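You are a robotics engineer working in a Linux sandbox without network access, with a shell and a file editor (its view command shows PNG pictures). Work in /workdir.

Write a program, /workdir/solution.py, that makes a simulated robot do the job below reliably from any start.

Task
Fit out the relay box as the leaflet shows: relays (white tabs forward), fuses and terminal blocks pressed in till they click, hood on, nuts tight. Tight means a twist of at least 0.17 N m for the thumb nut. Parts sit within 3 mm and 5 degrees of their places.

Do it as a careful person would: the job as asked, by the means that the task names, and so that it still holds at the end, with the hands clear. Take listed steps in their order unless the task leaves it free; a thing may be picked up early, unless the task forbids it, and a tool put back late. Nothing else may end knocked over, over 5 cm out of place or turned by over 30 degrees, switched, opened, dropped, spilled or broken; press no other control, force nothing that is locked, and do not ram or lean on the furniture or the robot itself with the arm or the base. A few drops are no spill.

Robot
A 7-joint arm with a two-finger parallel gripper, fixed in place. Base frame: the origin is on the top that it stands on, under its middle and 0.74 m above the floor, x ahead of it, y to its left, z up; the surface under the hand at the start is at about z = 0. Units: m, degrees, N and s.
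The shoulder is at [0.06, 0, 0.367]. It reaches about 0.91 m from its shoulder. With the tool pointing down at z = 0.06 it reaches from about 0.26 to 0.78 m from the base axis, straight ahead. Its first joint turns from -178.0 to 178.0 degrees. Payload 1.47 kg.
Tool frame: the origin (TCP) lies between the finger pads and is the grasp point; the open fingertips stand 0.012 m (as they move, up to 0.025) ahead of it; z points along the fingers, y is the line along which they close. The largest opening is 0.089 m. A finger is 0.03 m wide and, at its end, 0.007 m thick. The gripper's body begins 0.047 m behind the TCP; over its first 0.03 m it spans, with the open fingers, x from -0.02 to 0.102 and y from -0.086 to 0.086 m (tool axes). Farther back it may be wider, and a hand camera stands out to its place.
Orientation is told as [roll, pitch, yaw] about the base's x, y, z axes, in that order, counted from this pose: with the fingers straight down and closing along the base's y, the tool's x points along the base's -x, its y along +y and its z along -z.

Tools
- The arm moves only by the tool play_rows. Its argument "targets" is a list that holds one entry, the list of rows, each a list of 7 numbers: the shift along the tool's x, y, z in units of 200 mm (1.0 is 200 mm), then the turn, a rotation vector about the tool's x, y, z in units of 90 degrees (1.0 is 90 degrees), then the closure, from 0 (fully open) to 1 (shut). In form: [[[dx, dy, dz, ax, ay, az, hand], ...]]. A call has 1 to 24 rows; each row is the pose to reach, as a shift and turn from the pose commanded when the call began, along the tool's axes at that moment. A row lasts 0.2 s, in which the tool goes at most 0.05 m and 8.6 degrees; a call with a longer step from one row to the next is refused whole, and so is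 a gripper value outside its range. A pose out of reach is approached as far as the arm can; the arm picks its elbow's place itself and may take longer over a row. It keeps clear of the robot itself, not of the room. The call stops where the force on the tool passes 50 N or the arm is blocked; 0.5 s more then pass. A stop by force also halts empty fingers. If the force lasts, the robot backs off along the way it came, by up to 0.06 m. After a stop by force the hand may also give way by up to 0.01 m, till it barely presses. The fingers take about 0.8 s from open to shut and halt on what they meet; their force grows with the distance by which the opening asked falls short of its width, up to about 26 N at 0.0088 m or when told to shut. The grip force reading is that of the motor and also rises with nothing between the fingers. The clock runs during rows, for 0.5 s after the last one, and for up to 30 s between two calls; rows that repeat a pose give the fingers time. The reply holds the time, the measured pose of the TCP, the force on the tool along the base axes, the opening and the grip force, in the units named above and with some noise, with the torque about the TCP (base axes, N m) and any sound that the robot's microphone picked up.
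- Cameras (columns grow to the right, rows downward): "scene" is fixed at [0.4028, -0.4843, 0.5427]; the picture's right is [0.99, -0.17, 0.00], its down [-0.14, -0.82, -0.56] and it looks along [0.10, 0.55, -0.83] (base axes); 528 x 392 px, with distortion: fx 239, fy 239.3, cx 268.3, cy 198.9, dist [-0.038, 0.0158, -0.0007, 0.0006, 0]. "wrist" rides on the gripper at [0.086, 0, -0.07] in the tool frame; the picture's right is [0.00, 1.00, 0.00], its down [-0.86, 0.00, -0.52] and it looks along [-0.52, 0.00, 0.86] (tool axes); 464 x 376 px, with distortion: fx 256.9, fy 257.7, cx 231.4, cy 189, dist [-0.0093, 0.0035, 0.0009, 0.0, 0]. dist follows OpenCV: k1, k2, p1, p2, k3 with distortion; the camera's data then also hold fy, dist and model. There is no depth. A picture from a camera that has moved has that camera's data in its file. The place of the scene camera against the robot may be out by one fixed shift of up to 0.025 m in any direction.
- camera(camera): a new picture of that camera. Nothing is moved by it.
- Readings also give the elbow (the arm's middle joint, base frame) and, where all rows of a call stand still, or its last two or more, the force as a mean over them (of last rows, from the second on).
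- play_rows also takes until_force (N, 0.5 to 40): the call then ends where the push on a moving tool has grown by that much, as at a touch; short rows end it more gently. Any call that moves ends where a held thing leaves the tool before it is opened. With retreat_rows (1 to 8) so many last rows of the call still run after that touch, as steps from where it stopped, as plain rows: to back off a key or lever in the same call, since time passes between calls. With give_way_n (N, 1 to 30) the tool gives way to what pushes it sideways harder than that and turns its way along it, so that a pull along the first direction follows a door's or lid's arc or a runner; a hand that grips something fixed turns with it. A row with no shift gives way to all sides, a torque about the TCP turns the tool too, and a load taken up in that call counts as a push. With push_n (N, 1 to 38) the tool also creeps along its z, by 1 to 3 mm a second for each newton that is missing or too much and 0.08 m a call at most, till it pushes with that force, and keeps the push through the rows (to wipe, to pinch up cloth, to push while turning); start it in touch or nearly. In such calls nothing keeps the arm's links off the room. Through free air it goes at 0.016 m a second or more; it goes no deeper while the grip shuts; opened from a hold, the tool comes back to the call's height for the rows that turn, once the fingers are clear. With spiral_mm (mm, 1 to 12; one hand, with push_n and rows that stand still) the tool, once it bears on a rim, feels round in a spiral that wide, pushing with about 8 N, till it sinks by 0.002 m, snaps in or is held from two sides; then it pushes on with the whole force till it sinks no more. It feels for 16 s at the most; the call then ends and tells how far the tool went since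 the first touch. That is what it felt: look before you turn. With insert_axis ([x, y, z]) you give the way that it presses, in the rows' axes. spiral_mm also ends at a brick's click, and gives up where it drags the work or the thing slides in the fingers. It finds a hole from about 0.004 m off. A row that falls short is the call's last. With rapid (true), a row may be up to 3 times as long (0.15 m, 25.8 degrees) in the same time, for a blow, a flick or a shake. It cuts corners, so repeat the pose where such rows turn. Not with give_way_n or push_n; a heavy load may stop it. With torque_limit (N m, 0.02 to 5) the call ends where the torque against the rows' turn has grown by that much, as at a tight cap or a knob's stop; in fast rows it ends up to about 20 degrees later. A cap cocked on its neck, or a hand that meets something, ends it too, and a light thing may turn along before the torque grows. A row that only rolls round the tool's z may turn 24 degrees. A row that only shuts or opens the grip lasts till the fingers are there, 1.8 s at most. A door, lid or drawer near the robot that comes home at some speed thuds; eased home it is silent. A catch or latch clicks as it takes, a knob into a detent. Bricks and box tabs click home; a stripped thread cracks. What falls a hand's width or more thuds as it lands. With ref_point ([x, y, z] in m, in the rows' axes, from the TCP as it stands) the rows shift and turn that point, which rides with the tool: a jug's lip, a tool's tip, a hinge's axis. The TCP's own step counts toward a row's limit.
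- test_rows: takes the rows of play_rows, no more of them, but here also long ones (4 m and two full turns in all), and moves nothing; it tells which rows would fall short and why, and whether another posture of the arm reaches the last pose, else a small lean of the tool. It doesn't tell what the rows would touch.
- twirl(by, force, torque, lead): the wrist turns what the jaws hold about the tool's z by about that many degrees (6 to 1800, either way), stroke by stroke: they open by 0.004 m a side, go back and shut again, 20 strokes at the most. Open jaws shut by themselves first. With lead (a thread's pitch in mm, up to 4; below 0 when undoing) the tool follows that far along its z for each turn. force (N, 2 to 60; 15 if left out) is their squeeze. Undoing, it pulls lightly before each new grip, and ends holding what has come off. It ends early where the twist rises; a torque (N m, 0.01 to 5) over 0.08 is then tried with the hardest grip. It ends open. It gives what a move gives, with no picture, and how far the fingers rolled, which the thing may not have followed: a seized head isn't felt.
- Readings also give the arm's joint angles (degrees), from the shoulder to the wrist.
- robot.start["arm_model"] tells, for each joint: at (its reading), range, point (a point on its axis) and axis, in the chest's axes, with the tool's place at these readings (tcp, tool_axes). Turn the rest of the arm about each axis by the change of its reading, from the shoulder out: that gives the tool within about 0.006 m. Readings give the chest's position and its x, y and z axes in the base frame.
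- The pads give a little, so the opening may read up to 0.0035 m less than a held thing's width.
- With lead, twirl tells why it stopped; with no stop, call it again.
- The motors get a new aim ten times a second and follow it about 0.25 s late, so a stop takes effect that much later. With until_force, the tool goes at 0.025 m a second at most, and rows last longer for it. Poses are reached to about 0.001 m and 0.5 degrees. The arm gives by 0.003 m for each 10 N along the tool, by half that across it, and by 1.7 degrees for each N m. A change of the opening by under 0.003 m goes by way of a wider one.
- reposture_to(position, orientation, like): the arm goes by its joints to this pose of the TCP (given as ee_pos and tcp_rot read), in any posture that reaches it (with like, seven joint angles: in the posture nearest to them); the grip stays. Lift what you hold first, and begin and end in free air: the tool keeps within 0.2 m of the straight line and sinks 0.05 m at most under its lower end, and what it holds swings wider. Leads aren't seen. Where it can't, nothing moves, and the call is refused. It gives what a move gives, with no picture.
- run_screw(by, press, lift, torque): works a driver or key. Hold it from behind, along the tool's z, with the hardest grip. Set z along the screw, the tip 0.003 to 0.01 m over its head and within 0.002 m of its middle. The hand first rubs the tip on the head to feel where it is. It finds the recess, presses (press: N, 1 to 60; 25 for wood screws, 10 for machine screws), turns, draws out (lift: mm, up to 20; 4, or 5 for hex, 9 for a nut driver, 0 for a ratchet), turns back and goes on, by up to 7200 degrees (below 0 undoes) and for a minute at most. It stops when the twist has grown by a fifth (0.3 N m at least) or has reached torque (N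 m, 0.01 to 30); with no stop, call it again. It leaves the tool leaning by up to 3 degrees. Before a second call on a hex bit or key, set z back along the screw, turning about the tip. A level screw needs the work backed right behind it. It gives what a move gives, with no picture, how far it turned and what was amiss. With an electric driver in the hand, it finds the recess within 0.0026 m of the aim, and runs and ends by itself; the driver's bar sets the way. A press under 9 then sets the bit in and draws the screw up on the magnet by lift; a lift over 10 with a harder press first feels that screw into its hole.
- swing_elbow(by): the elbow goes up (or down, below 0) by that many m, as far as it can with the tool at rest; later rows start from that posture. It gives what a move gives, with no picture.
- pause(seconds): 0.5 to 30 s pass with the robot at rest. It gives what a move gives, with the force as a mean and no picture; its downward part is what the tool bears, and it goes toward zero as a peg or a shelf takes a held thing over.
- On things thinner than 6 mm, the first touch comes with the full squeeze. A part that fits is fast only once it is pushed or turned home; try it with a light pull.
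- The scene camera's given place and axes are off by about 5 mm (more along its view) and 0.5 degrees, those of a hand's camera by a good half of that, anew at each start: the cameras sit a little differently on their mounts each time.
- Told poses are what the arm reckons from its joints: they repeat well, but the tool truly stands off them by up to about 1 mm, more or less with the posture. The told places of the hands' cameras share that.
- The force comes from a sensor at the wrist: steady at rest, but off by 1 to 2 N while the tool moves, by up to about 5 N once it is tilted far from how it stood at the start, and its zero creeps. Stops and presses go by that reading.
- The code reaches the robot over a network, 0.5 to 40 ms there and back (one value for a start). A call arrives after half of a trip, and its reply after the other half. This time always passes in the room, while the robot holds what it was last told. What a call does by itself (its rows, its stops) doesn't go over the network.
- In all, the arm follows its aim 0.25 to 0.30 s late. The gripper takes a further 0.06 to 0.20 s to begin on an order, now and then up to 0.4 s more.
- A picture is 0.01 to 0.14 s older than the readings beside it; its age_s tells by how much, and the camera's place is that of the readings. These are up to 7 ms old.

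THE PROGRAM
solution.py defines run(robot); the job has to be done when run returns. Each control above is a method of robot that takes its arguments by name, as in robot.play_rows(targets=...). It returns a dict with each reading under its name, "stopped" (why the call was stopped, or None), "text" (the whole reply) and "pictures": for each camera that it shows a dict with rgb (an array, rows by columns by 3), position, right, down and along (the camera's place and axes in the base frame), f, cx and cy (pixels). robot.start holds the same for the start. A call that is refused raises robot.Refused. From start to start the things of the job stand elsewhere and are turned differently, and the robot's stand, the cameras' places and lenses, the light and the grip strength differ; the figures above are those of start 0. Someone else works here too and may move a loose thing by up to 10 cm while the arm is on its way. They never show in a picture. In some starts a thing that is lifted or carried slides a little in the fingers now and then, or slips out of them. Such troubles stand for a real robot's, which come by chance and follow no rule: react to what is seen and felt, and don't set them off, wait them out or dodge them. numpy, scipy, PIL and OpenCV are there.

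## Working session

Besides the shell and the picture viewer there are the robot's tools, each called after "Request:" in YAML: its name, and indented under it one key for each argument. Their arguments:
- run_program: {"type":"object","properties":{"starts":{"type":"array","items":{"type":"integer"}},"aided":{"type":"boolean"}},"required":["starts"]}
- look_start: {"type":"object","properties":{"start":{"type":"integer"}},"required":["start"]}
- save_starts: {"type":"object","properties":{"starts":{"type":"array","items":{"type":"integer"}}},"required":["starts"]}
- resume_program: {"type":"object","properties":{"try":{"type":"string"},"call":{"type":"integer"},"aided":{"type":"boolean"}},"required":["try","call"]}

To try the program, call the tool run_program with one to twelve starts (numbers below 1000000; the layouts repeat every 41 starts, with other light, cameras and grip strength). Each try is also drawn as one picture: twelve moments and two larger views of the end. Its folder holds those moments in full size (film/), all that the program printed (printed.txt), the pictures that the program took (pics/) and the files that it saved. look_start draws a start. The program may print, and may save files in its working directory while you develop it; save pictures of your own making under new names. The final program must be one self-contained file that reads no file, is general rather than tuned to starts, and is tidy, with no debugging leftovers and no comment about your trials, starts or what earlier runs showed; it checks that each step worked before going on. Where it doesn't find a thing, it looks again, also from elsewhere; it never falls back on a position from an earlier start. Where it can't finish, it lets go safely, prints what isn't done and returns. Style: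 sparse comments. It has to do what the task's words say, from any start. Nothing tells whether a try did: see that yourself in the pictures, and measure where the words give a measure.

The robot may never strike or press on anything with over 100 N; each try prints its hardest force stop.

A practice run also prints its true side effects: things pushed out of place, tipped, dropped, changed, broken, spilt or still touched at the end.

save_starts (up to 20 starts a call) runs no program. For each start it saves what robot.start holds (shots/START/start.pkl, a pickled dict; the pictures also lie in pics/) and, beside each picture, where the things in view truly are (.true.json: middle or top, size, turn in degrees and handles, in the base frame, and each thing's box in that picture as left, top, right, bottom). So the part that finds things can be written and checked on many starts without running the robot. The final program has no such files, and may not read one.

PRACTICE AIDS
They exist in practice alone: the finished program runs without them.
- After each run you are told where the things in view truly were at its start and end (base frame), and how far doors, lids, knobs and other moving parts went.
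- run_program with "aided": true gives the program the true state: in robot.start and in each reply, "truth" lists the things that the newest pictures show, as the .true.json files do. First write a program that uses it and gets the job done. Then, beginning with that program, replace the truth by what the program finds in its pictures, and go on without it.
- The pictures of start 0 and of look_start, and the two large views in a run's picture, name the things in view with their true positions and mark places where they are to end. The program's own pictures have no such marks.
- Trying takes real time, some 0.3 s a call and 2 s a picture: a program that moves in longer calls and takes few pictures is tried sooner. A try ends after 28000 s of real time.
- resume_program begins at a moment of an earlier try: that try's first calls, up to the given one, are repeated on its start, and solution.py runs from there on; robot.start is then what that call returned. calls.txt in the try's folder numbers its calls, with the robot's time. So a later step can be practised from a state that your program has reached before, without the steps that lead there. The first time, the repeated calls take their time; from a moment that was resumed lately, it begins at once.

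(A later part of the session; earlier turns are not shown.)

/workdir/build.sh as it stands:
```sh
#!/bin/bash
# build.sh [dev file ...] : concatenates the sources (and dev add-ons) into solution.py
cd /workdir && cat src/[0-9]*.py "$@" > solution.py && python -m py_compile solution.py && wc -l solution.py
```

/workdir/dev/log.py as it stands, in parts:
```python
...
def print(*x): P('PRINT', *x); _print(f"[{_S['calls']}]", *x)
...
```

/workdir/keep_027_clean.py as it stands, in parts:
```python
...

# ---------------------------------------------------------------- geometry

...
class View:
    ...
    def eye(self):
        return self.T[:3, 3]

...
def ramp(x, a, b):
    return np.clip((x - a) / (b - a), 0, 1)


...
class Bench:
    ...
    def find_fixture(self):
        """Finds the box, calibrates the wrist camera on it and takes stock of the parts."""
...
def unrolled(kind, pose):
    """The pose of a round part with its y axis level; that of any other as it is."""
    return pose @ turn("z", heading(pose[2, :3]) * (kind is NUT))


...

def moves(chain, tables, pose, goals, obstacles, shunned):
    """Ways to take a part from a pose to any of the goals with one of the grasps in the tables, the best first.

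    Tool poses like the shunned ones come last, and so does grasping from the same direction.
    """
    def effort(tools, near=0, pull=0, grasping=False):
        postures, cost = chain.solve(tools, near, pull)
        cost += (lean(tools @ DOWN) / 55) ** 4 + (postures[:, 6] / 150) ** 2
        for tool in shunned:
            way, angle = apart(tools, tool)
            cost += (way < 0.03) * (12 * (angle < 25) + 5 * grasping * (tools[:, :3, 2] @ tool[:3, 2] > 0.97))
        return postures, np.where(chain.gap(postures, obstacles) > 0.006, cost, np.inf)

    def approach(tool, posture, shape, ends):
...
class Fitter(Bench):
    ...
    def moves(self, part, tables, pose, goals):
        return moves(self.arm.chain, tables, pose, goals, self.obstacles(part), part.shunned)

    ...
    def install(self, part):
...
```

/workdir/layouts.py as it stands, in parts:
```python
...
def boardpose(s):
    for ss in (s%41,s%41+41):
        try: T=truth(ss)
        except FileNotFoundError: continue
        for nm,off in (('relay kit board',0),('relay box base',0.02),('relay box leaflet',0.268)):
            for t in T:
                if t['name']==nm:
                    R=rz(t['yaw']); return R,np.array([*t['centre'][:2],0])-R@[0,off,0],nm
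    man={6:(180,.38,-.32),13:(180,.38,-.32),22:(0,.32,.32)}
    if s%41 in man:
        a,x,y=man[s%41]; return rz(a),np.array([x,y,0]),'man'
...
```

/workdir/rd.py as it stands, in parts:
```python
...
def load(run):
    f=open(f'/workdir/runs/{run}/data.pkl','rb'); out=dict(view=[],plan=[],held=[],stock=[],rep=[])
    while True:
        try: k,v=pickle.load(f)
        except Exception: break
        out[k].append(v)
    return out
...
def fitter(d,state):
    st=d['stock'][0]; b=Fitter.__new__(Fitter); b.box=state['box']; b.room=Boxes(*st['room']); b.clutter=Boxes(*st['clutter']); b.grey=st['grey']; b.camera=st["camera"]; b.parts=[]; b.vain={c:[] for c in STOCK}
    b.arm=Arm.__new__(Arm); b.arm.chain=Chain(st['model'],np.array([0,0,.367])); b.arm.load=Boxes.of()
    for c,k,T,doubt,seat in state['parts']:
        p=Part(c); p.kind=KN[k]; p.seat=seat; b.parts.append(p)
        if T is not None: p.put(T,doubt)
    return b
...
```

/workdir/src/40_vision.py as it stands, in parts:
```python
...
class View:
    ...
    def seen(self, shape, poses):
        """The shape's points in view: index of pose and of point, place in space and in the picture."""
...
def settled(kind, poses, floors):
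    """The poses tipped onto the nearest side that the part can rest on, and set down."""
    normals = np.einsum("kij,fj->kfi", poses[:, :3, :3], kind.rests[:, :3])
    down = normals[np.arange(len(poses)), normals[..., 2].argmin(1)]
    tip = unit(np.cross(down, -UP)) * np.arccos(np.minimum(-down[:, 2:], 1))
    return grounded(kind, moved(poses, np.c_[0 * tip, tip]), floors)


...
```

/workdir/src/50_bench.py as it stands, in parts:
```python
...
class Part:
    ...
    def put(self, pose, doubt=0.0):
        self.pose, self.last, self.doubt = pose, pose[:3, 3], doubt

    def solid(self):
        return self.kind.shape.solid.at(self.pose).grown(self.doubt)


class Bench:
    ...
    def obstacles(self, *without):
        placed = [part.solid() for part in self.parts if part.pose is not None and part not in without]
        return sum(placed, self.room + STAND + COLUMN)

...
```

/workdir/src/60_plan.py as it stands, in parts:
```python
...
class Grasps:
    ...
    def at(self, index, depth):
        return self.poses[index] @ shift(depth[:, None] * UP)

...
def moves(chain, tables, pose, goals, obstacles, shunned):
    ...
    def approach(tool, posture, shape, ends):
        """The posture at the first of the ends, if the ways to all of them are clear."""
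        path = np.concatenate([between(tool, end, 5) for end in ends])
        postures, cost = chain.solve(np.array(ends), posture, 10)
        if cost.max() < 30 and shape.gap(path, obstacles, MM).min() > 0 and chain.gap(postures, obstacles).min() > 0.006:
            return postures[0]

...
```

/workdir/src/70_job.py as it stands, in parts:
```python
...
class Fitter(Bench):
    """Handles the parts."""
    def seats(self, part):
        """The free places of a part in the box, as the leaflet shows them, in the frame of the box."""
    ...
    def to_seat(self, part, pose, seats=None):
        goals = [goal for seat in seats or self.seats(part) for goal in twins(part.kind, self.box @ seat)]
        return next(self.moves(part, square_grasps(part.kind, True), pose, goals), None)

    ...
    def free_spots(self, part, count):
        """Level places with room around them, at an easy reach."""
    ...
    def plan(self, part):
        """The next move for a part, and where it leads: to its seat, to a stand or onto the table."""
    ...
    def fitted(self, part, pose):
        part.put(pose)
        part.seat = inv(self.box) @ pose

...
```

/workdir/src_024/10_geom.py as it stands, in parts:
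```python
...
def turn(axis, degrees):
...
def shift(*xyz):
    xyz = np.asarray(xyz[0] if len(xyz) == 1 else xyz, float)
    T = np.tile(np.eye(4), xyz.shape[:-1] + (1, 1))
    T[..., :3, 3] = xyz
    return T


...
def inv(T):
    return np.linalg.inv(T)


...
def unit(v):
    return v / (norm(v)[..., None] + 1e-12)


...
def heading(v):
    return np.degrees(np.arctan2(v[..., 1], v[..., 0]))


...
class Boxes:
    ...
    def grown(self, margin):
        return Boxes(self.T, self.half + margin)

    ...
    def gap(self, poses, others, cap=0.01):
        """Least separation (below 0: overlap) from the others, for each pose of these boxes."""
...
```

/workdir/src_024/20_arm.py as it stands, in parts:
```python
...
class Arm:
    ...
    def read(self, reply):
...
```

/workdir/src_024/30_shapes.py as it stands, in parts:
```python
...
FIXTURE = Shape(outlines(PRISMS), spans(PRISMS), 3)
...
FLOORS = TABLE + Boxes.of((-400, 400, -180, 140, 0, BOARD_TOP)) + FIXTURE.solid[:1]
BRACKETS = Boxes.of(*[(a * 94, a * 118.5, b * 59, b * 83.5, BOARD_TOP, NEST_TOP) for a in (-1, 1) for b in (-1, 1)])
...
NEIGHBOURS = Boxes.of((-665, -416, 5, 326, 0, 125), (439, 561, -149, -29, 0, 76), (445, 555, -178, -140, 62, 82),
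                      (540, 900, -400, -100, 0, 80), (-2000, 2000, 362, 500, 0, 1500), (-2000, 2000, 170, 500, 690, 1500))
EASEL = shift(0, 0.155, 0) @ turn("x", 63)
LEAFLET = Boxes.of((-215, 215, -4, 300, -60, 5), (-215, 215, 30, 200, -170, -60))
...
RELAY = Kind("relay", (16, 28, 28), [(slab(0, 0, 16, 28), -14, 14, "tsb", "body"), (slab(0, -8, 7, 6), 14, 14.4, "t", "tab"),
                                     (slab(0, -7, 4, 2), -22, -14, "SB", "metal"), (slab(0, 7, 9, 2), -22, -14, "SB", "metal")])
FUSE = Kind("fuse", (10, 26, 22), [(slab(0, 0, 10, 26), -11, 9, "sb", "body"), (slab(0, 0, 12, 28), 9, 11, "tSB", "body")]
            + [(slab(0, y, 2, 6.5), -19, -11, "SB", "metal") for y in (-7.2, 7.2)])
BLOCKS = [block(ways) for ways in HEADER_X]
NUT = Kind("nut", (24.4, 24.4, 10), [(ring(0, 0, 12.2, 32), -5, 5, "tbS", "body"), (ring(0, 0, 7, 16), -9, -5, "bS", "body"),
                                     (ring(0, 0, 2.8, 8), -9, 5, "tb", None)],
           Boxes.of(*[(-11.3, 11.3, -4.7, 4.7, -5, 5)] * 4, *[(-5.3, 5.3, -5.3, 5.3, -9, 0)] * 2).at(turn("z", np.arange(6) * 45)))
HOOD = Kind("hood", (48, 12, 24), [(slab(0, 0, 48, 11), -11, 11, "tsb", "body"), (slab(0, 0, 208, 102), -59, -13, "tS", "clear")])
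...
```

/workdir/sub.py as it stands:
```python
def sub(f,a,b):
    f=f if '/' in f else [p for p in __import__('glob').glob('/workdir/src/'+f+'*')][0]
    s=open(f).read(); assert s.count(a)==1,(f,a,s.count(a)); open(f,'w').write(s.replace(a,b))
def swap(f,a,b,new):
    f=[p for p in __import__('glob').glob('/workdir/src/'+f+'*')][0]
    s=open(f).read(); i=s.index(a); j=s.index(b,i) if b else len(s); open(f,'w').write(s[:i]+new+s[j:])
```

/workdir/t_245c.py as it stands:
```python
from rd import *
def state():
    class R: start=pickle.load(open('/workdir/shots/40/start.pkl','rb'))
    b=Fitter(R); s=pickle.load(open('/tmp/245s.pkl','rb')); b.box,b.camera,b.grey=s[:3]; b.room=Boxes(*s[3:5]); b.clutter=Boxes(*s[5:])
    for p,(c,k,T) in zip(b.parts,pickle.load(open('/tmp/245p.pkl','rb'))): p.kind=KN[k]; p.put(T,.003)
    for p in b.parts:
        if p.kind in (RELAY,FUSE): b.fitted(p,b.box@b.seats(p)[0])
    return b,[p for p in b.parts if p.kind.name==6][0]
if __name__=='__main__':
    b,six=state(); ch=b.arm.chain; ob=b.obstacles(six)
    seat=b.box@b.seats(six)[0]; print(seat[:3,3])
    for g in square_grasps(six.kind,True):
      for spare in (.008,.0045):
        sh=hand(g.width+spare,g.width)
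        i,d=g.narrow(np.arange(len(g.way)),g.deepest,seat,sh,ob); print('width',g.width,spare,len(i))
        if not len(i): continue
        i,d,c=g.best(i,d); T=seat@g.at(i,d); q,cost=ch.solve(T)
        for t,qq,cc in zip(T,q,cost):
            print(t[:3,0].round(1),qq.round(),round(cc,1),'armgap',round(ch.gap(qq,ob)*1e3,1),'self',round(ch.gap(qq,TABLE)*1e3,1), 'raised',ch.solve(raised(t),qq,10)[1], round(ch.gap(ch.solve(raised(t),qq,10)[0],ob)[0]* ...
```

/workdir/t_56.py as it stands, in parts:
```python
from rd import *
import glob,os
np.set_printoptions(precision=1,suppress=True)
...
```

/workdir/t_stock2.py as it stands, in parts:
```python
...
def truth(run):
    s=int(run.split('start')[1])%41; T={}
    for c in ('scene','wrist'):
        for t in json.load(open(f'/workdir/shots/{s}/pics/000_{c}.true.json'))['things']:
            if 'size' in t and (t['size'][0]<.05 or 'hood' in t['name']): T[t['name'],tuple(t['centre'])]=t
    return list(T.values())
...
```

```bash
cd /workdir; export OMP_NUM_THREADS=1 OPENBLAS_NUM_THREADS=1; cat > t_seats.py <<'E'
from rd import *
import glob
from multiprocessing import Pool
def boxes():
    B={}
    for s in range(41):
        for c in ('scene','wrist'):
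            for t in json.load(open(f'/workdir/shots/{s}/pics/000_{c}.true.json'))['things']:
                if t['name'] in('relay box base','relay kit board'):
                    yaw=t.get('turned',t.get('turn',t.get('yaw')))
                    T=shift(*t['centre'][:2],0)@turn('z',yaw)
                    if 'board' in t['name']: T=T@shift(0,.02,0)
                    if inv(T)[1,3]>0: T=T@turn('z',180)
                    B.setdefault((round(T[0,3],2),round(T[1,3],2),round(float(heading(T[:3,0])))),[T,set()])[1].add(s)
    return B
def one(item):
    key,(T,L)=item
    class R: start=pickle.load(open('/workdir/shots/40/start.pkl','rb'))
    out=f'{key} {sorted(L)}: '
    for closer in (0,.003):
        b=Fitter(R); b.box=shift(-closer*unit(T[:3,3]))@T
        b.room=(FLOORS+BRACKETS+FIXTURE.solid[1:]+NEIGHBOURS).at(b.box)+LEAFLET.grown([0.05,0,0]).at(b.box@EASEL)
        for p,k in zip([p for p in b.parts if p.colour=='green'],BLOCKS): p.kind=k
        res=[]
        for p in sorted(b.parts,key=lambda p:[RELAY,FUSE,*BLOCKS,HOOD,NUT].index(p.kind)):
            seat=b.seats(p)[0]; p.last=b.at(200,-100,0)
            pose=settled(p.kind,(shift(b.free_spots(p,1)[0])@turn('z',heading(T[:3,0])))[None],FLOORS.at(b.box))[0]
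            m=b.to_seat(p,pose,[seat])
            if m is None: res.append(f'{p}:NONE')
            else:
                g=b.arm.chain.gap(m.second,b.obstacles())
                if g<.012 or m.cost>11: res.append(f'{p}:c{m.cost:.0f},g{g*1e3:.1f}')
            b.fitted(p,b.box@seat)
        out+=f'\n   {closer}: '+' '.join(res)
    return out
if __name__=='__main__':
    for o in Pool(2).imap(one,sorted(boxes().items())): print(o,flush=True)
E
python -c "
import json;print([t for t in json.load(open('/workdir/shots/0/pics/000_scene.true.json'))['things'] if 'board' in t['name']])"; timeout 500 python t_seats.py
```

```text
[{'name': 'relay kit board', 'centre': [0.488, -0.035, 0.009], 'size': [0.8, 0.32, 0.017], 'yaw': -45.0, 'tilt': 0, 'foot_top_z': [0.0, 0.017], 'box': [162, 94, 432, 304]}]
(np.float64(0.32), np.float64(0.34), 0) [9]: 
   0: 
   0.003: 
(np.float64(0.34), np.float64(-0.32), -90) [20]: 
   0: 
   0.003: 
(np.float64(0.34), np.float64(-0.27), -90) [28]: 
   0: 
   0.003: 
(np.float64(0.34), np.float64(-0.22), -90) [7, 30]: 
   0: 
   0.003: 
(np.float64(0.34), np.float64(0.38), -90) [14]: 
   0: 
   0.003: 
(np.float64(0.4), np.float64(0.08), -45) [15, 19, 23]: 
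   0: 
   0.003: 
(np.float64(0.42), np.float64(0.34), 0) [21]: 
   0: 
   0.003: 
(np.float64(0.43), np.float64(0.05), -45) [8]: 
   0: 
   0.003: 
(np.float64(0.47), np.float64(0.01), -45) [12, 17, 24, 25, 31, 33, 36, 39]: 
   0: 
   0.003: 
(np.float64(0.5), np.float64(-0.02), -45) [0, 3, 32]: 
   0: 
   0.003: 
(np.float64(0.54), np.float64(-0.06), -45) [26]: 
   0: 
   0.003: 
```

```bash
cd /workdir; export OMP_NUM_THREADS=1 OPENBLAS_NUM_THREADS=1; python - <<'E'
import re
s=open('t_seats.py').read()
i=s.index('def boxes'); j=s.index('def one')
s=s[:i]+'''def boxes():
    if os.path.exists('/tmp/boxes.pkl'): return pickle.load(open('/tmp/boxes.pkl','rb'))
    B={}; seen=set()
    for r in sorted(glob.glob('runs/0[12][04-9]_start*'),reverse=True):
        s=int(r.split('start')[1])%41
        if s in seen or not os.path.exists(r+'/data.pkl') or r[5:8]<'016' or r[5:8]=='026': continue
        f=open(r+'/data.pkl','rb')
        try:
            while True:
                k,v=pickle.load(f)
                if k=='stock': break
        except EOFError: continue
        T=v['box']; seen.add(s)
        B.setdefault((float(round(T[0,3]/.025)),float(round(T[1,3]/.025)),round(float(heading(T[:3,0]))/5)*5),[T,set()])[1].add(s)
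    print('missing',set(range(41))-seen)
    pickle.dump(B,open('/tmp/boxes.pkl','wb')); return B
'''+s[j:]
s=s.replace('import glob','import glob,os').replace("out=f'{key} {sorted(L)}: '","out=f'{T[:2,3].round(3).tolist()} {key[2]} {sorted(L)}: '").replace("out+=f'\\n   {closer}: '","out+=f' | {closer}: '")
open('t_seats.py','w').write(s)
E
timeout 550 python t_seats.py
```

```text
missing set()
[0.321, 0.34] 0 [9, 11, 22, 34]:  | 0:  | 0.003: 
[0.34, -0.32] -90 [18, 20]:  | 0:  | 0.003: 
[0.34, -0.27] -90 [28]:  | 0:  | 0.003: 
[0.34, -0.22] -90 [7, 30]:  | 0:  | 0.003: 
[0.34, -0.12] -90 [40]:  | 0: 6-way block:NONE 3-way block:c7,g8.8 | 0.003: 6-way block:NONE 3-way block:c7,g6.1
[0.34, 0.38] -90 [14]:  | 0:  | 0.003: 
[0.38, -0.34] -180 [13]:  | 0:  | 0.003: 
[0.379, -0.341] 180 [6]:  | 0:  | 0.003: 
[0.396, 0.084] -45 [1, 15, 19, 23, 35, 38]:  | 0:  | 0.003: 
[0.431, 0.05] -45 [5, 8, 10, 27]:  | 0:  | 0.003: 
[0.421, 0.34] 0 [21]:  | 0:  | 0.003: 
[0.467, 0.014] -45 [2, 12, 17, 24, 25, 29, 31, 33, 36, 39]:  | 0:  | 0.003: 
[0.502, -0.021] -45 [0, 3, 16, 32]:  | 0:  | 0.003: 
[0.509, 0.029] -135 [37]:  | 0:  | 0.003: 
[0.537, -0.057] -45 [26]:  | 0:  | 0.003: 
[0.538, -0.057] -45 [4]:  | 0:  | 0.003: 
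```

```bash
cd /workdir; export OMP_NUM_THREADS=1 OPENBLAS_NUM_THREADS=1; python - <<'E'
from sub import *
sub('60','chain.gap(postures, obstacles).min() > 0.006:','chain.gap(postures, obstacles).min() > 0.0025:')
E
timeout 400 python t_seats.py | grep -v ":  | 0:  | 0.003: $"; python - <<'E'
from t_245c import *
for dx in (0,-.001,.001,.002):
    b,six=state(); b.box=shift(dx,0,0)@b.box
    for n in range(4):
        m,w=b.plan(six); print(dx,w,round(m.cost,1),round(m.width*1e3),m.second.round(),round(b.arm.chain.gap(m.second,b.obstacles())*1e3,1))
        if w=='seat': break
        six.put(m.goal,.0005)
E
```

```text
[0.34, -0.12] -90 [40]:  | 0: 6-way block:c7,g4.3 3-way block:c7,g8.8 | 0.003: 6-way block:NONE 3-way block:c7,g6.1
0 stand 5.4 13 [-44.  25. -20. 138.  19.  10.  10.] 107.7
0 seat 6.6 13 [-13. -11.   2. 177.   1.  14.  78.] 3.3
-0.001 stand 5.4 13 [-44.  25. -19. 138.  19.  10.  10.] 107.8
-0.001 seat 8.1 13 [-18. -11.  10. 177.   8.  14.  74.] 3.7
0.001 seat 7.1 13 [ -7. -11.  -6. 176.  -5.  14.  82.] 3.1
0.002 seat 7.1 13 [ -7. -10.  -6. 176.  -5.  14.  82.] 4.1
```

```bash
cd /workdir; export OMP_NUM_THREADS=1 OPENBLAS_NUM_THREADS=1; python - <<'E'
from sub import *
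sub('60','''        return postures, np.where(chain.gap(postures, obstacles) > 0.006, cost, np.inf)
''','''        room = chain.gap(postures, obstacles)
        return postures, np.where(room > 0.006, cost + 6 * ramp(room, 0.016, 0.006), np.inf)
''')
E
python - <<'E'
from t_245c import *
for dx in (0,-.001,.001,.002):
    b,six=state(); b.box=shift(dx,0,0)@b.box
    for n in range(4):
        m,w=b.plan(six); print(dx,w,round(m.cost,1),round(m.width*1e3),m.second.round(),round(b.arm.chain.gap(m.second,b.obstacles())*1e3,1))
        if w=='seat': break
        six.put(m.goal,.0005)
E
cat > t_cmp.py <<'E'
from rd import *
import glob, lib
from multiprocessing import Pool
G=Fitter.plan.__globals__
new=G['moves']; src=open('keep_027_clean.py').read(); i=src.index('def moves(chain'); j=src.index('# ------',i)
exec(src[i:j].replace('def moves(','def moves_old('),G); old=G['moves_old']
def one(run):
    d=load(run); out=[]; n=0
    for s in d['plan']:
        s['camera']=None; r=[]
        for f in (old,new):
            G['moves']=f; b=fitter(d,s); p=b.parts[s['part']]; p.pose=unrolled(p.kind,p.pose)
            try: m,w=b.plan(p); r.append((w,m.cost,m.grasp,m.goal,min(b.arm.chain.gap(np.array([m.first,m.second]),b.obstacles(p)))))
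            except Trouble: r.append(('none',0,np.eye(4),np.eye(4),0))
        n+=1
        if r[0][0]!=r[1][0] or not np.allclose(r[0][2],r[1][2]): out.append(f'{p}: {r[0][0]} c{r[0][1]:.0f} g{r[0][4]*1e3:.0f} -> {r[1][0]} c{r[1][1]:.0f} g{r[1][4]*1e3:.0f}')
    return f'{run} {n}: '+' | '.join(out)
if __name__=='__main__':
    for o in Pool(2).imap(one,sys.argv[1:]): print(o,flush=True)
E
timeout 420 python t_cmp.py 024_start200 020_start122 024_start164 024_start178 020_start100 020_start112 024_start184 024_start201
```

```text
0 stand 5.4 13 [-44.  25. -20. 138.  19.  10.  10.] 107.7
0 seat 8.3 13 [-13. -11.   2. 177.   1.  14.  78.] 3.3
-0.001 stand 5.4 13 [-44.  25. -19. 138.  19.  10.  10.] 107.8
-0.001 seat 9.4 13 [-18. -11.  10. 177.   8.  14.  74.] 3.7
0.001 seat 7.1 13 [ -7. -11.  -6. 176.  -5.  14.  82.] 3.1
0.002 seat 7.1 13 [ -7. -10.  -6. 176.  -5.  14.  82.] 4.1
024_start200 29: 
020_start122 26: 6-way block: anyhow c7 g103 -> stand c5 g105 | 6-way block: anyhow c6 g113 -> seat c8 g3 | black nut: seat c6 g12 -> seat c6 g17 | black nut: seat c9 g18 -> seat c9 g20
024_start164 21: 
024_start178 23: red fuse: table c9 g60 -> table c10 g45 | purple fuse: stand c14 g11 -> table c6 g31
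020_start100 22: 
020_start112 27: 
024_start184 24: 
024_start201 24: purple fuse: stand c12 g35 -> stand c12 g57
```

```bash
cd /workdir; cat > dev/six.py <<'E'

def _six_only(self):
    self.find_fixture()
    for part in [part for part in self.parts if part.kind.name in (6, 3)]:
        self.install(part)
Fitter.work = _six_only
E
./build.sh dev/log.py dev/six.py
```

```text
1921 solution.py
```

Request:
run_program:
  starts: [40,122,245]

```text
start 40: the program ran to its end; ended at 259 s after 135 calls; force stops 0; side effects: none; picture: runs/029_start40/film.png
truly, at the start (base frame, m): clear hood middle [0.404, 0.13, 0.044], turned -98.0 degrees; blue relay middle [0.117, -0.371, 0.014], turned 97.0 degrees; orange relay middle [0.33, -0.258, 0.026], turned -121.0 degrees; orange relay middle [0.415, -0.532, 0.018], turned 26.0 degrees; blue relay middle [0.111, -0.293, 0.018], turned -180.0 degrees; red fuse middle [0.284, -0.529, 0.01], turned 82.0 degrees; yellow fuse middle [0.475, -0.392, 0.013], turned 92.0 degrees; purple fuse middle [0.323, -0.412, 0.013], turned -89.0 degrees; white fuse middle [0.304, -0.467, 0.013], turned 118.0 degrees; six-way terminal block middle [0.461, -0.291, 0.021], turned 12.0 degrees; three-way terminal block middle [0.185, -0.127, 0.021], turned 139.0 degrees; five-way terminal block middle [0.339, -0.555, 0.007], turned -16.0 degrees; four-way terminal block middle [0.282, -0.427, 0.021], turned -125.0 degrees; thumb nut middle [0.206, -0.211, 0.015], turned 17.0 degrees; thumb nut middle [0.201, -0.039, 0.015], turned -43.0 degrees; relay box leaflet middle [0.588, -0.12, 0.133], turned -90.0 degrees
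truly, at the end (base frame, m): clear hood middle [0.404, 0.13, 0.044], turned -98.0 degrees; blue relay middle [0.117, -0.371, 0.014], turned 97.0 degrees; orange relay middle [0.33, -0.258, 0.026], turned -121.0 degrees; orange relay middle [0.415, -0.532, 0.018], turned 26.0 degrees; blue relay middle [0.111, -0.293, 0.018], turned -180.0 degrees; red fuse middle [0.284, -0.529, 0.01], turned 82.0 degrees; yellow fuse middle [0.475, -0.392, 0.013], turned 92.0 degrees; purple fuse middle [0.323, -0.412, 0.013], turned -89.0 degrees; white fuse middle [0.304, -0.467, 0.013], turned 118.0 degrees; six-way terminal block middle [0.287, -0.045, 0.042], turned -90.0 degrees; three-way terminal block middle [0.287, -0.098, 0.042], turned 90.0 degrees; five-way terminal block middle [0.339, -0.555, 0.007], turned -16.0 degrees; four-way terminal block middle [0.282, -0.427, 0.021], turned -125.0 degrees; thumb nut middle [0.206, -0.211, 0.015], turned 17.0 degrees; thumb nut middle [0.201, -0.039, 0.015], turned -43.0 degrees; relay box base middle [0.34, -0.12, 0.047], turned -90.0 degrees
[135] Not fitted: hood, blue relay, blue relay, orange relay, orange relay, 4-way block, 5-way block, red fuse, yellow fuse, purple fuse, black nut, black nut, white fuse

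start 122: the program ran to its end; ended at 155 s after 81 calls; force stops 0; side effects: none; picture: runs/029_start122/film.png
truly, at the start (base frame, m): clear hood middle [0.404, 0.13, 0.044], turned -98.0 degrees; blue relay middle [0.117, -0.371, 0.014], turned 97.0 degrees; orange relay middle [0.33, -0.258, 0.026], turned -121.0 degrees; orange relay middle [0.415, -0.532, 0.018], turned 26.0 degrees; blue relay middle [0.111, -0.293, 0.018], turned -180.0 degrees; red fuse middle [0.284, -0.529, 0.01], turned 82.0 degrees; yellow fuse middle [0.475, -0.392, 0.013], turned 92.0 degrees; purple fuse middle [0.323, -0.412, 0.013], turned -89.0 degrees; white fuse middle [0.304, -0.467, 0.013], turned 118.0 degrees; six-way terminal block middle [0.461, -0.291, 0.021], turned 12.0 degrees; three-way terminal block middle [0.185, -0.127, 0.021], turned 139.0 degrees; five-way terminal block middle [0.339, -0.555, 0.007], turned -16.0 degrees; four-way terminal block middle [0.282, -0.427, 0.021], turned -125.0 degrees; thumb nut middle [0.206, -0.211, 0.015], turned 17.0 degrees; thumb nut middle [0.201, -0.039, 0.015], turned -43.0 degrees; relay box leaflet middle [0.588, -0.12, 0.133], turned -90.0 degrees
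truly, at the end (base frame, m): clear hood middle [0.404, 0.13, 0.044], turned -98.0 degrees; blue relay middle [0.117, -0.371, 0.014], turned 97.0 degrees; orange relay middle [0.33, -0.258, 0.026], turned -121.0 degrees; blue relay middle [0.111, -0.293, 0.018], turned -180.0 degrees; yellow fuse middle [0.475, -0.392, 0.013], turned 92.0 degrees; purple fuse middle [0.323, -0.412, 0.013], turned -89.0 degrees; six-way terminal block middle [0.287, -0.045, 0.042], turned -90.0 degrees; three-way terminal block middle [0.287, -0.098, 0.042], turned 90.0 degrees; thumb nut middle [0.206, -0.211, 0.015], turned 17.0 degrees; thumb nut middle [0.201, -0.039, 0.015], turned -43.0 degrees; relay box base middle [0.34, -0.12, 0.047], turned -90.0 degrees; relay kit board middle [0.32, -0.12, 0.009], turned -90.0 degrees; relay box leaflet middle [0.588, -0.12, 0.133], turned -90.0 degrees
[81] Not fitted: hood, blue relay, blue relay, orange relay, orange relay, 4-way block, 5-way block, red fuse, yellow fuse, purple fuse, black nut, black nut, white fuse

start 245: the program ran to its end; ended at 198 s after 108 calls; force stops 0; side effects: none; picture: runs/029_start245/film.png
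truly, at the start (base frame, m): clear hood middle [0.404, 0.13, 0.044], turned -98.0 degrees; blue relay middle [0.117, -0.371, 0.014], turned 97.0 degrees; orange relay middle [0.33, -0.258, 0.026], turned -121.0 degrees; orange relay middle [0.415, -0.532, 0.018], turned 26.0 degrees; blue relay middle [0.111, -0.293, 0.018], turned -180.0 degrees; red fuse middle [0.284, -0.529, 0.01], turned 82.0 degrees; yellow fuse middle [0.475, -0.392, 0.013], turned 92.0 degrees; purple fuse middle [0.323, -0.412, 0.013], turned -89.0 degrees; white fuse middle [0.304, -0.467, 0.013], turned 118.0 degrees; six-way terminal block middle [0.461, -0.291, 0.021], turned 12.0 degrees; three-way terminal block middle [0.185, -0.127, 0.021], turned 139.0 degrees; five-way terminal block middle [0.339, -0.555, 0.007], turned -16.0 degrees; four-way terminal block middle [0.282, -0.427, 0.021], turned -125.0 degrees; thumb nut middle [0.206, -0.211, 0.015], turned 17.0 degrees; thumb nut middle [0.201, -0.039, 0.015], turned -43.0 degrees; relay box leaflet middle [0.588, -0.12, 0.133], turned -90.0 degrees
truly, at the end (base frame, m): clear hood middle [0.404, 0.13, 0.044], turned -98.0 degrees; blue relay middle [0.117, -0.371, 0.014], turned 97.0 degrees; orange relay middle [0.33, -0.258, 0.026], turned -121.0 degrees; orange relay middle [0.415, -0.532, 0.018], turned 26.0 degrees; blue relay middle [0.111, -0.293, 0.018], turned -180.0 degrees; red fuse middle [0.284, -0.529, 0.01], turned 82.0 degrees; yellow fuse middle [0.475, -0.392, 0.013], turned 92.0 degrees; purple fuse middle [0.323, -0.412, 0.013], turned -89.0 degrees; white fuse middle [0.304, -0.467, 0.013], turned 118.0 degrees; six-way terminal block middle [0.287, -0.045, 0.042], turned -90.0 degrees; three-way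 terminal block middle [0.287, -0.098, 0.042], turned 90.0 degrees; five-way terminal block middle [0.339, -0.555, 0.007], turned -16.0 degrees; four-way terminal block middle [0.282, -0.427, 0.021], turned -125.0 degrees; thumb nut middle [0.206, -0.211, 0.015], turned 17.0 degrees; thumb nut middle [0.201, -0.039, 0.015], turned -43.0 degrees; relay box base middle [0.34, -0.12, 0.047], turned -90.0 degrees
[69] 3-way block: the arm fell short
[108] Not fitted: hood, blue relay, blue relay, orange relay, orange relay, 4-way block, 5-way block, red fuse, yellow fuse, purple fuse, black nut, black nut, white fuse
```

```bash
cd /workdir; for s in 40 122 245; do echo == $s; grep -v -E "  pic|stock|shown|locate|in hand|took" runs/029_start$s/log.txt | cut -c1-185 | head -48; done
```

```text
== 40
[27 79s] PLAN 3-way block table c10 w17+8 tilt 5/5 [ -71.8 -101.2   14.3] -> [ 340.  -340.     6.6]
[33 96s]      play_rows {'until_force': 4} [-72.3 -99.7  35.5] F [ 0.1  0.2 -0.1] w24.8    
[35 99s]      play_rows {'until_force': 7} [-72.6 -97.9  76. ] F [-0.1  0.3 -0.5] w17.2    
[37 100s] REFUSED reposture_to it found no way there; nothing moved [ 106.   -29.2 -104.5  141.8  136.2  -45.    24.5] [ 20.9  -0.5 -49.  121.4 138.3 -52.3   7.1]
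[37 100s]   swing False [ 106.  -29. -104.  142.  136.  -45.   24.] [-121.   47.   43.   88.  142.  -64.  -22.]
[38 100s] REFUSED reposture_to it found no way there; nothing moved [ 106.   -29.2 -104.5  141.8  136.2  -45.    24.5] [ 17.1  -0.6 -48.2 114.3 136.3 -48.4   7.5]
[38 100s]   swing False [ 106.  -29. -104.  142.  136.  -45.   24.] [-116.   42.   36.   73.  136.  -53.  -18.]
[39 100s] REFUSED reposture_to it found no way there; nothing moved [ 106.   -29.2 -104.5  141.8  136.2  -45.    24.5] [ 18.8   2.1 -46.6 107.4 140.8 -62.2   1.1]
[39 100s]   swing False [ 106.  -29. -104.  142.  136.  -45.   24.] [-112.   49.   40.   56.  148.  -88.  -34.]
[40 100s] REFUSED reposture_to it found no way there; nothing moved [ 106.   -29.2 -104.5  141.8  136.2  -45.    24.5] [  3.5  -4.2 -37.3 130.5 140.7 -49.4   6.4]
[40 100s]   swing False [ 106.  -29. -104.  142.  136.  -45.   24.] [-135.   30.   54.  115.  147.  -55.  -18.]
[47 113s]      play_rows {'until_force': 3} [ 341.1 -338.5   31.8] F [-0.1  0.2  0.1] w17.2    
[48 115s]      play_rows {'until_force': 2} [ 341.5 -338.4   27.4] F [-0.2  0.   0.4] w17.2 stopped in row 6: the force on the tool changed by as much as was asked; th   
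[57 126s] PLAN 3-way block stand c11 w17+8 tilt 50/40 [ 340.5 -339.5    6.8] -> [ 135.  -110.    25.5]
[64 140s]      play_rows {'until_force': 4} [ 331.3 -348.8   30.2] F [-0.2 -0.3  0. ] w25.6    
[66 144s]      play_rows {'until_force': 7} [ 319.  -360.3   65.6] F [ 0.  -0.2 -0.1] w17.2    
[77 166s]      play_rows {'until_force': 3} [135.1 -87.1  50.6] F [-0.3  0.2 -0.3] w17.2    
[78 168s]      play_rows {'until_force': 3} [135. -87.  39.] F [0.  0.1 0.3] w17.2 stopped in row 8: the force on the tool changed by as much as was asked; th   
[79 169s]      pause {'seconds': 0.8} [135.  -87.1  39. ] F [-0.3 -0.1  0.1] w17.2    
[79 169s]   proud 0.5 off [-0.  -0.6  0.5 -0.1  0.  -0.1]
[79 169s]   proud 0.5 off [-0.  -0.6  0.5 -0.1  0.  -0.1]
[81 172s] PLAN 3-way block seat c6 w13+8 tilt 0/0 [ 135.  -110.    25.5] -> [-22.  -53.   45.5]
[87 180s]      play_rows {'until_force': 4} [ 135.  -110.3   44.9] F [-0.3  0.   0.1] w21.2    
[89 183s]      play_rows {'until_force': 7} [ 135.2 -110.5   84.6] F [0.1 0.2 0. ] w13.3    
[93 188s]      play_rows {'until_force': 3} [-22.2 -53.1  75.4] F [-0.1  0.3  0.1] w13.3    
[94 191s]      play_rows {'push_n': 25, 'spiral_mm': 4} [-22.2 -52.9  65.1] F [-0.9  0.5  1.9] w12.7 stopped in row 3: it sank and bears again, or is held from two sides; the c snap [-0
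[101 200s] PLAN 6-way block stand c5 w13+8 tilt 10/10 [170.8 121.3  24.2] -> [ 315.  -110.    25.5]
[106 212s]      play_rows {'until_force': 4} [172.1 114.2  44.3] F [-0.1 -0.1  0.1] w20.8    
[108 216s]      play_rows {'until_force': 7} [172.6 110.5  84.2] F [-0.1 -0.1 -0.1] w13.3    
[114 224s]      play_rows {'until_force': 3} [ 308.2 -109.8   58.1] F [-0.5 -0.1  0. ] w12.7    
[115 227s]      play_rows {'until_force': 3} [ 308.4 -109.8   45.5] F [0.2 0.1 0.2] w12.7 stopped in row 8: the force on the tool changed by as much as was asked; th   
[116 228s]      pause {'seconds': 0.8} [ 308.4 -109.9   45.5] F [0.1 0.2 0.2] w12.7    
[116 228s]   proud -0.1 off [ 0.2  0.2 -0.1  0.   0.  -0. ]
[116 228s]   proud -0.1 off [ 0.2  0.2 -0.1  0.   0.  -0. ]
[118 230s] PLAN 6-way block seat c8 w13+8 tilt 0/0 [ 315.  -110.    25.5] -> [-75.  -53.   45.5]
[123 239s]      play_rows {'until_force': 4} [ 315.5 -109.4   44.7] F [-0.2  0.1  0.1] w21.2    
[125 242s]      play_rows {'until_force': 7} [ 315.3 -109.9   84.9] F [-0.3  0.3 -0.2] w12.7    
[131 250s]      play_rows {'until_force': 3} [-74.8 -52.8  75.5] F [-0.3  0.   0.3] w12.7    
[132 253s]      play_rows {'push_n': 25, 'spiral_mm': 4} [-75.1 -53.2  65.1] F [-0.5  0.1  0.3] w12.7 stopped in row 3: it sank and bears again, or is held from two sides; the c snap [-
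[135 260s]      play_rows {'until_force': 8} [-75.3 -52.7 200. ] F [ 0.   0.1 -0.1] w21.2    
[135 260s] PRINT Not fitted: hood, blue relay, blue relay, orange relay, orange relay, 4-way block, 5-way block, red fuse, yellow fuse, purple fuse, black nut, black nut, white fuse
[135 260s] END cpu 85 ['hood', 'blue relay', 'blue relay', 'orange relay', 'orange relay', '4-way block', '5-way block', 'red fuse', 'yellow fuse', 'purple fuse', 'black nut', 'black nu
== 122
[23 60s] PLAN 3-way block seat c8 w13+8 tilt 0/0 [   7.2 -155.    24.7] -> [-22.  -53.   45.5]
[30 75s]      play_rows {'until_force': 4} [   6.8 -154.8   44.3] F [-0.2 -0.1  0. ] w20.8    
[32 78s]      play_rows {'until_force': 7} [   6.8 -154.7   84.3] F [-0.2 -0.7 -0.2] w12.7    
[39 89s]      play_rows {'until_force': 3} [-22.  -52.8  75. ] F [-0.3  0.5  0.3] w12.7    
[40 91s]      play_rows {'push_n': 25, 'spiral_mm': 4} [-22.3 -52.8  65.3] F [-0.3 -0.2  1. ] w12.7 stopped in row 3: it sank and bears again, or is held from two sides; the c snap [0.0
[48 102s] PLAN 6-way block stand c5 w13+8 tilt 10/10 [170.6 121.2  24.4] -> [ 315.  -110.    25.5]
[53 113s]      play_rows {'until_force': 4} [171.1 116.9  45.9] F [-0.5 -0.8  0.2] w21.3    
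[55 116s]      play_rows {'until_force': 7} [171.4 113.4  85.2] F [-0.3 -0.7 -0.3] w12.7    
[61 124s]      play_rows {'until_force': 3} [ 311.6 -109.7   58.9] F [-0.5 -0.2 -0.2] w12.7    
[62 126s]      play_rows {'until_force': 3} [ 311.2 -109.9   46.4] F [-0.5 -0.4  0.3] w12.7 stopped in row 8: the force on the tool changed by as much as was asked; th   
[63 128s]      pause {'seconds': 0.8} [ 311.2 -109.9   46.4] F [-0.4 -0.6  0.3] w12.7    
[63 128s]   proud -0.5 off [ 0.3  0.1 -0.5  0.1 -0.1  0. ]
[63 128s]   proud -0.5 off [ 0.3  0.1 -0.5  0.1 -0.1  0. ]
[65 130s] PLAN 6-way block seat c9 w13+8 tilt 0/0 [ 315.  -110.    25.5] -> [-75.  -53.   45.5]
[69 135s]      play_rows {'until_force': 4} [ 315.9 -110.4   45.2] F [-0.7 -0.3 -0.1] w20.8    
[71 138s]      play_rows {'until_force': 7} [ 315.9 -110.3   85.2] F [-0.1 -0.3 -0.1] w12.7    
[77 146s]      play_rows {'until_force': 3} [-75.  -52.6  75. ] F [-0.5 -0.2 -0.1] w12.7    
[78 149s]      play_rows {'push_n': 25, 'spiral_mm': 4} [-74.7 -52.9  65.8] F [-1.3 -0.4  2.6] w12.7 stopped in row 3: it sank and bears again, or is held from two sides; the c snap [-0
[81 155s]      play_rows {'until_force': 8} [-74.5 -53.3 200.7] F [-0.2 -0.2  0.1] w20.8    
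[81 155s] PRINT Not fitted: hood, blue relay, blue relay, orange relay, orange relay, 4-way block, 5-way block, red fuse, yellow fuse, purple fuse, black nut, black nut, white fuse
[81 155s] END cpu 58 ['hood', 'blue relay', 'blue relay', 'orange relay', 'orange relay', '4-way block', '5-way block', 'red fuse', 'yellow fuse', 'purple fuse', 'black nut', 'black nut
== 245
[22 60s] PLAN 6-way block stand c5 w13+8 tilt 10/10 [170.8 121.   24.2] -> [ 315.  -110.    25.5]
[27 73s]      play_rows {'until_force': 4} [171.8 117.   45.8] F [0.1 0.  0.3] w20.5    
[29 76s]      play_rows {'until_force': 7} [171.8 113.1  85.7] F [0.2 0.1 0. ] w13.2    
[35 84s]      play_rows {'until_force': 3} [ 310.7 -110.4   58.8] F [ 0.  -0.4 -0.1] w12.7    
[36 86s]      play_rows {'until_force': 3} [ 311.7 -109.6   46.9] F [-0.1 -0.2  0.9] w12.7 stopped in row 8: the force on the tool changed by as much as was asked; th   
[37 88s]      pause {'seconds': 0.8} [ 311.6 -110.5   46.7] F [ 0.  -0.4  0. ] w12.7    
[37 88s]   proud -0.4 off [ 0.2 -0.5 -0.4 -0.1  0.2  0.2]
[37 88s]   proud -0.4 off [ 0.2 -0.5 -0.4 -0.1  0.2  0.2]
[39 91s] PLAN 6-way block seat c8 w13+8 tilt 0/0 [ 315.  -110.    25.5] -> [-75.  -53.   45.5]
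[43 95s]      play_rows {'until_force': 4} [ 315.5 -110.3   44.9] F [-0.2  0.1  0.1] w20.8    
[45 99s]      play_rows {'until_force': 7} [ 315.  -110.3   84.5] F [-0.2 -0.1 -0.5] w13.2    
[51 107s]      play_rows {'until_force': 3} [-74.2 -52.8  74.9] F [-0.3 -0.1 -0.1] w12.7    
[52 109s]      play_rows {'push_n': 25, 'spiral_mm': 4} [-74.7 -53.6  65.5] F [-0.9  0.1 -0.1] w12.7 stopped in row 3: it sank and bears again, or is held from two sides; the c snap [-0
[55 112s] REFUSED reposture_to it found no way there; nothing moved [-12.2 -11.    1.3 176.8   0.9  14.2  78.4] [-109.3  -14.8   74.7  168.6   26.9   34.9  158. ]
[55 112s]   swing False [-12. -11.   1. 177.   1.  14.  78.] [-109.  -15.   75.  169.   27.   35.  158.]
[62 123s] PLAN 3-way block seat c8 w13+8 tilt 0/0 [   7.1 -155.2   24.7] -> [-22.  -53.   45.5]
[68 134s]      play_rows {'until_force': 4} [   7.1 -155.6   74.4] F [-0.1 -0.2 -0.1] w20.8    
[69 136s] PRINT 3-way block: the arm fell short
[70 136s] REFUSED reposture_to it found no way there; nothing moved [-146.3  -22.5   83.2  164.6 -127.1  -28.6  109.1] [-109.1  -14.9   74.4  168.6   26.9   35.   158. ]
[70 136s]   swing False [-146.  -22.   83.  165. -127.  -29.  109.] [-109.  -15.   74.  169.   27.   35.  158.]
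[77 148s] PLAN 3-way block stand c6 w13+8 tilt 30/30 [   6.8 -155.2   24.7] -> [ 135.  -110.    25.5]
[82 158s]      play_rows {'until_force': 4} [  10.6 -150.6   47.1] F [-0.6  0.4 -0.5] w20.8    
[84 161s]      play_rows {'until_force': 7} [  17.8 -142.9   85.5] F [-0.9  0.3 -0.8] w13.2    
[90 168s]      play_rows {'until_force': 3} [ 140.9 -110.    59.4] F [-0.3  0.7 -0.1] w13.2    
[91 171s]      play_rows {'until_force': 3} [ 140.7 -109.7   47.9] F [-0.5  0.5  0.5] w13.2 stopped in row 8: the force on the tool changed by as much as was asked; th   
[92 172s]      pause {'seconds': 0.8} [ 140.5 -109.8   47.9] F [-0.5  0.8  0.3] w13.2    
[92 172s]   proud -0.0 off [-0.4  0.2 -0.   0.1 -0.1 -0.1]
[92 172s]   proud -0.0 off [-0.4  0.2 -0.   0.1 -0.1 -0.1]
[94 175s] PLAN 3-way block seat c6 w13+8 tilt 0/0 [ 135.  -110.    25.5] -> [-22.  -53.   45.5]
[98 180s]      play_rows {'until_force': 4} [ 134.8 -109.8   45.1] F [-0.3  0.1  0. ] w20.8    
[100 183s]      play_rows {'until_force': 7} [ 134.8 -110.    85.2] F [-0.7 -0.1 -0.2] w13.2    
[104 188s]      play_rows {'until_force': 3} [-22.9 -53.4  75.1] F [-0.5  0.1 -0.2] w12.7    
[105 191s]      play_rows {'push_n': 25, 'spiral_mm': 4} [-22.  -53.5  65.1] F [-0.7 -0.2 -1.1] w12.7 stopped in row 3: it sank and bears again, or is held from two sides; the c snap [-
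[108 198s]      play_rows {'until_force': 8} [-22.3 -53.2 199.4] F [-0.4 -0.1 -0.1] w20.8    
[108 198s] PRINT Not fitted: hood, blue relay, blue relay, orange relay, orange relay, 4-way block, 5-way block, red fuse, yellow fuse, purple fuse, black nut, black nut, white fuse
[108 198s] END cpu 59 ['hood', 'blue relay', 'blue relay', 'orange relay', 'orange relay', '4-way block', '5-way block', 'red fuse', 'yellow fuse', 'purple fuse', 'black nut', 'black nu
```

```bash
cd /workdir && ./build.sh && cp solution.py keep_030_clean.py && wc -l solution.py && diff keep_027_clean.py solution.py; python -c "import ast;ast.parse(open('solution.py').read());print('ok')"; grep -n "open(\|imwrite\|np.save\|truth" solution.py | head
```

```text
1846 solution.py
1846 solution.py
1410c1410,1411
<         return postures, np.where(chain.gap(postures, obstacles) > 0.006, cost, np.inf)
---
>         room = chain.gap(postures, obstacles)
>         return postures, np.where(room > 0.006, cost + 6 * ramp(room, 0.016, 0.006), np.inf)
1416c1417
<         if cost.max() < 30 and shape.gap(path, obstacles, MM).min() > 0 and chain.gap(postures, obstacles).min() > 0.006:
---
>         if cost.max() < 30 and shape.gap(path, obstacles, MM).min() > 0 and chain.gap(postures, obstacles).min() > 0.0025:
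ok
```

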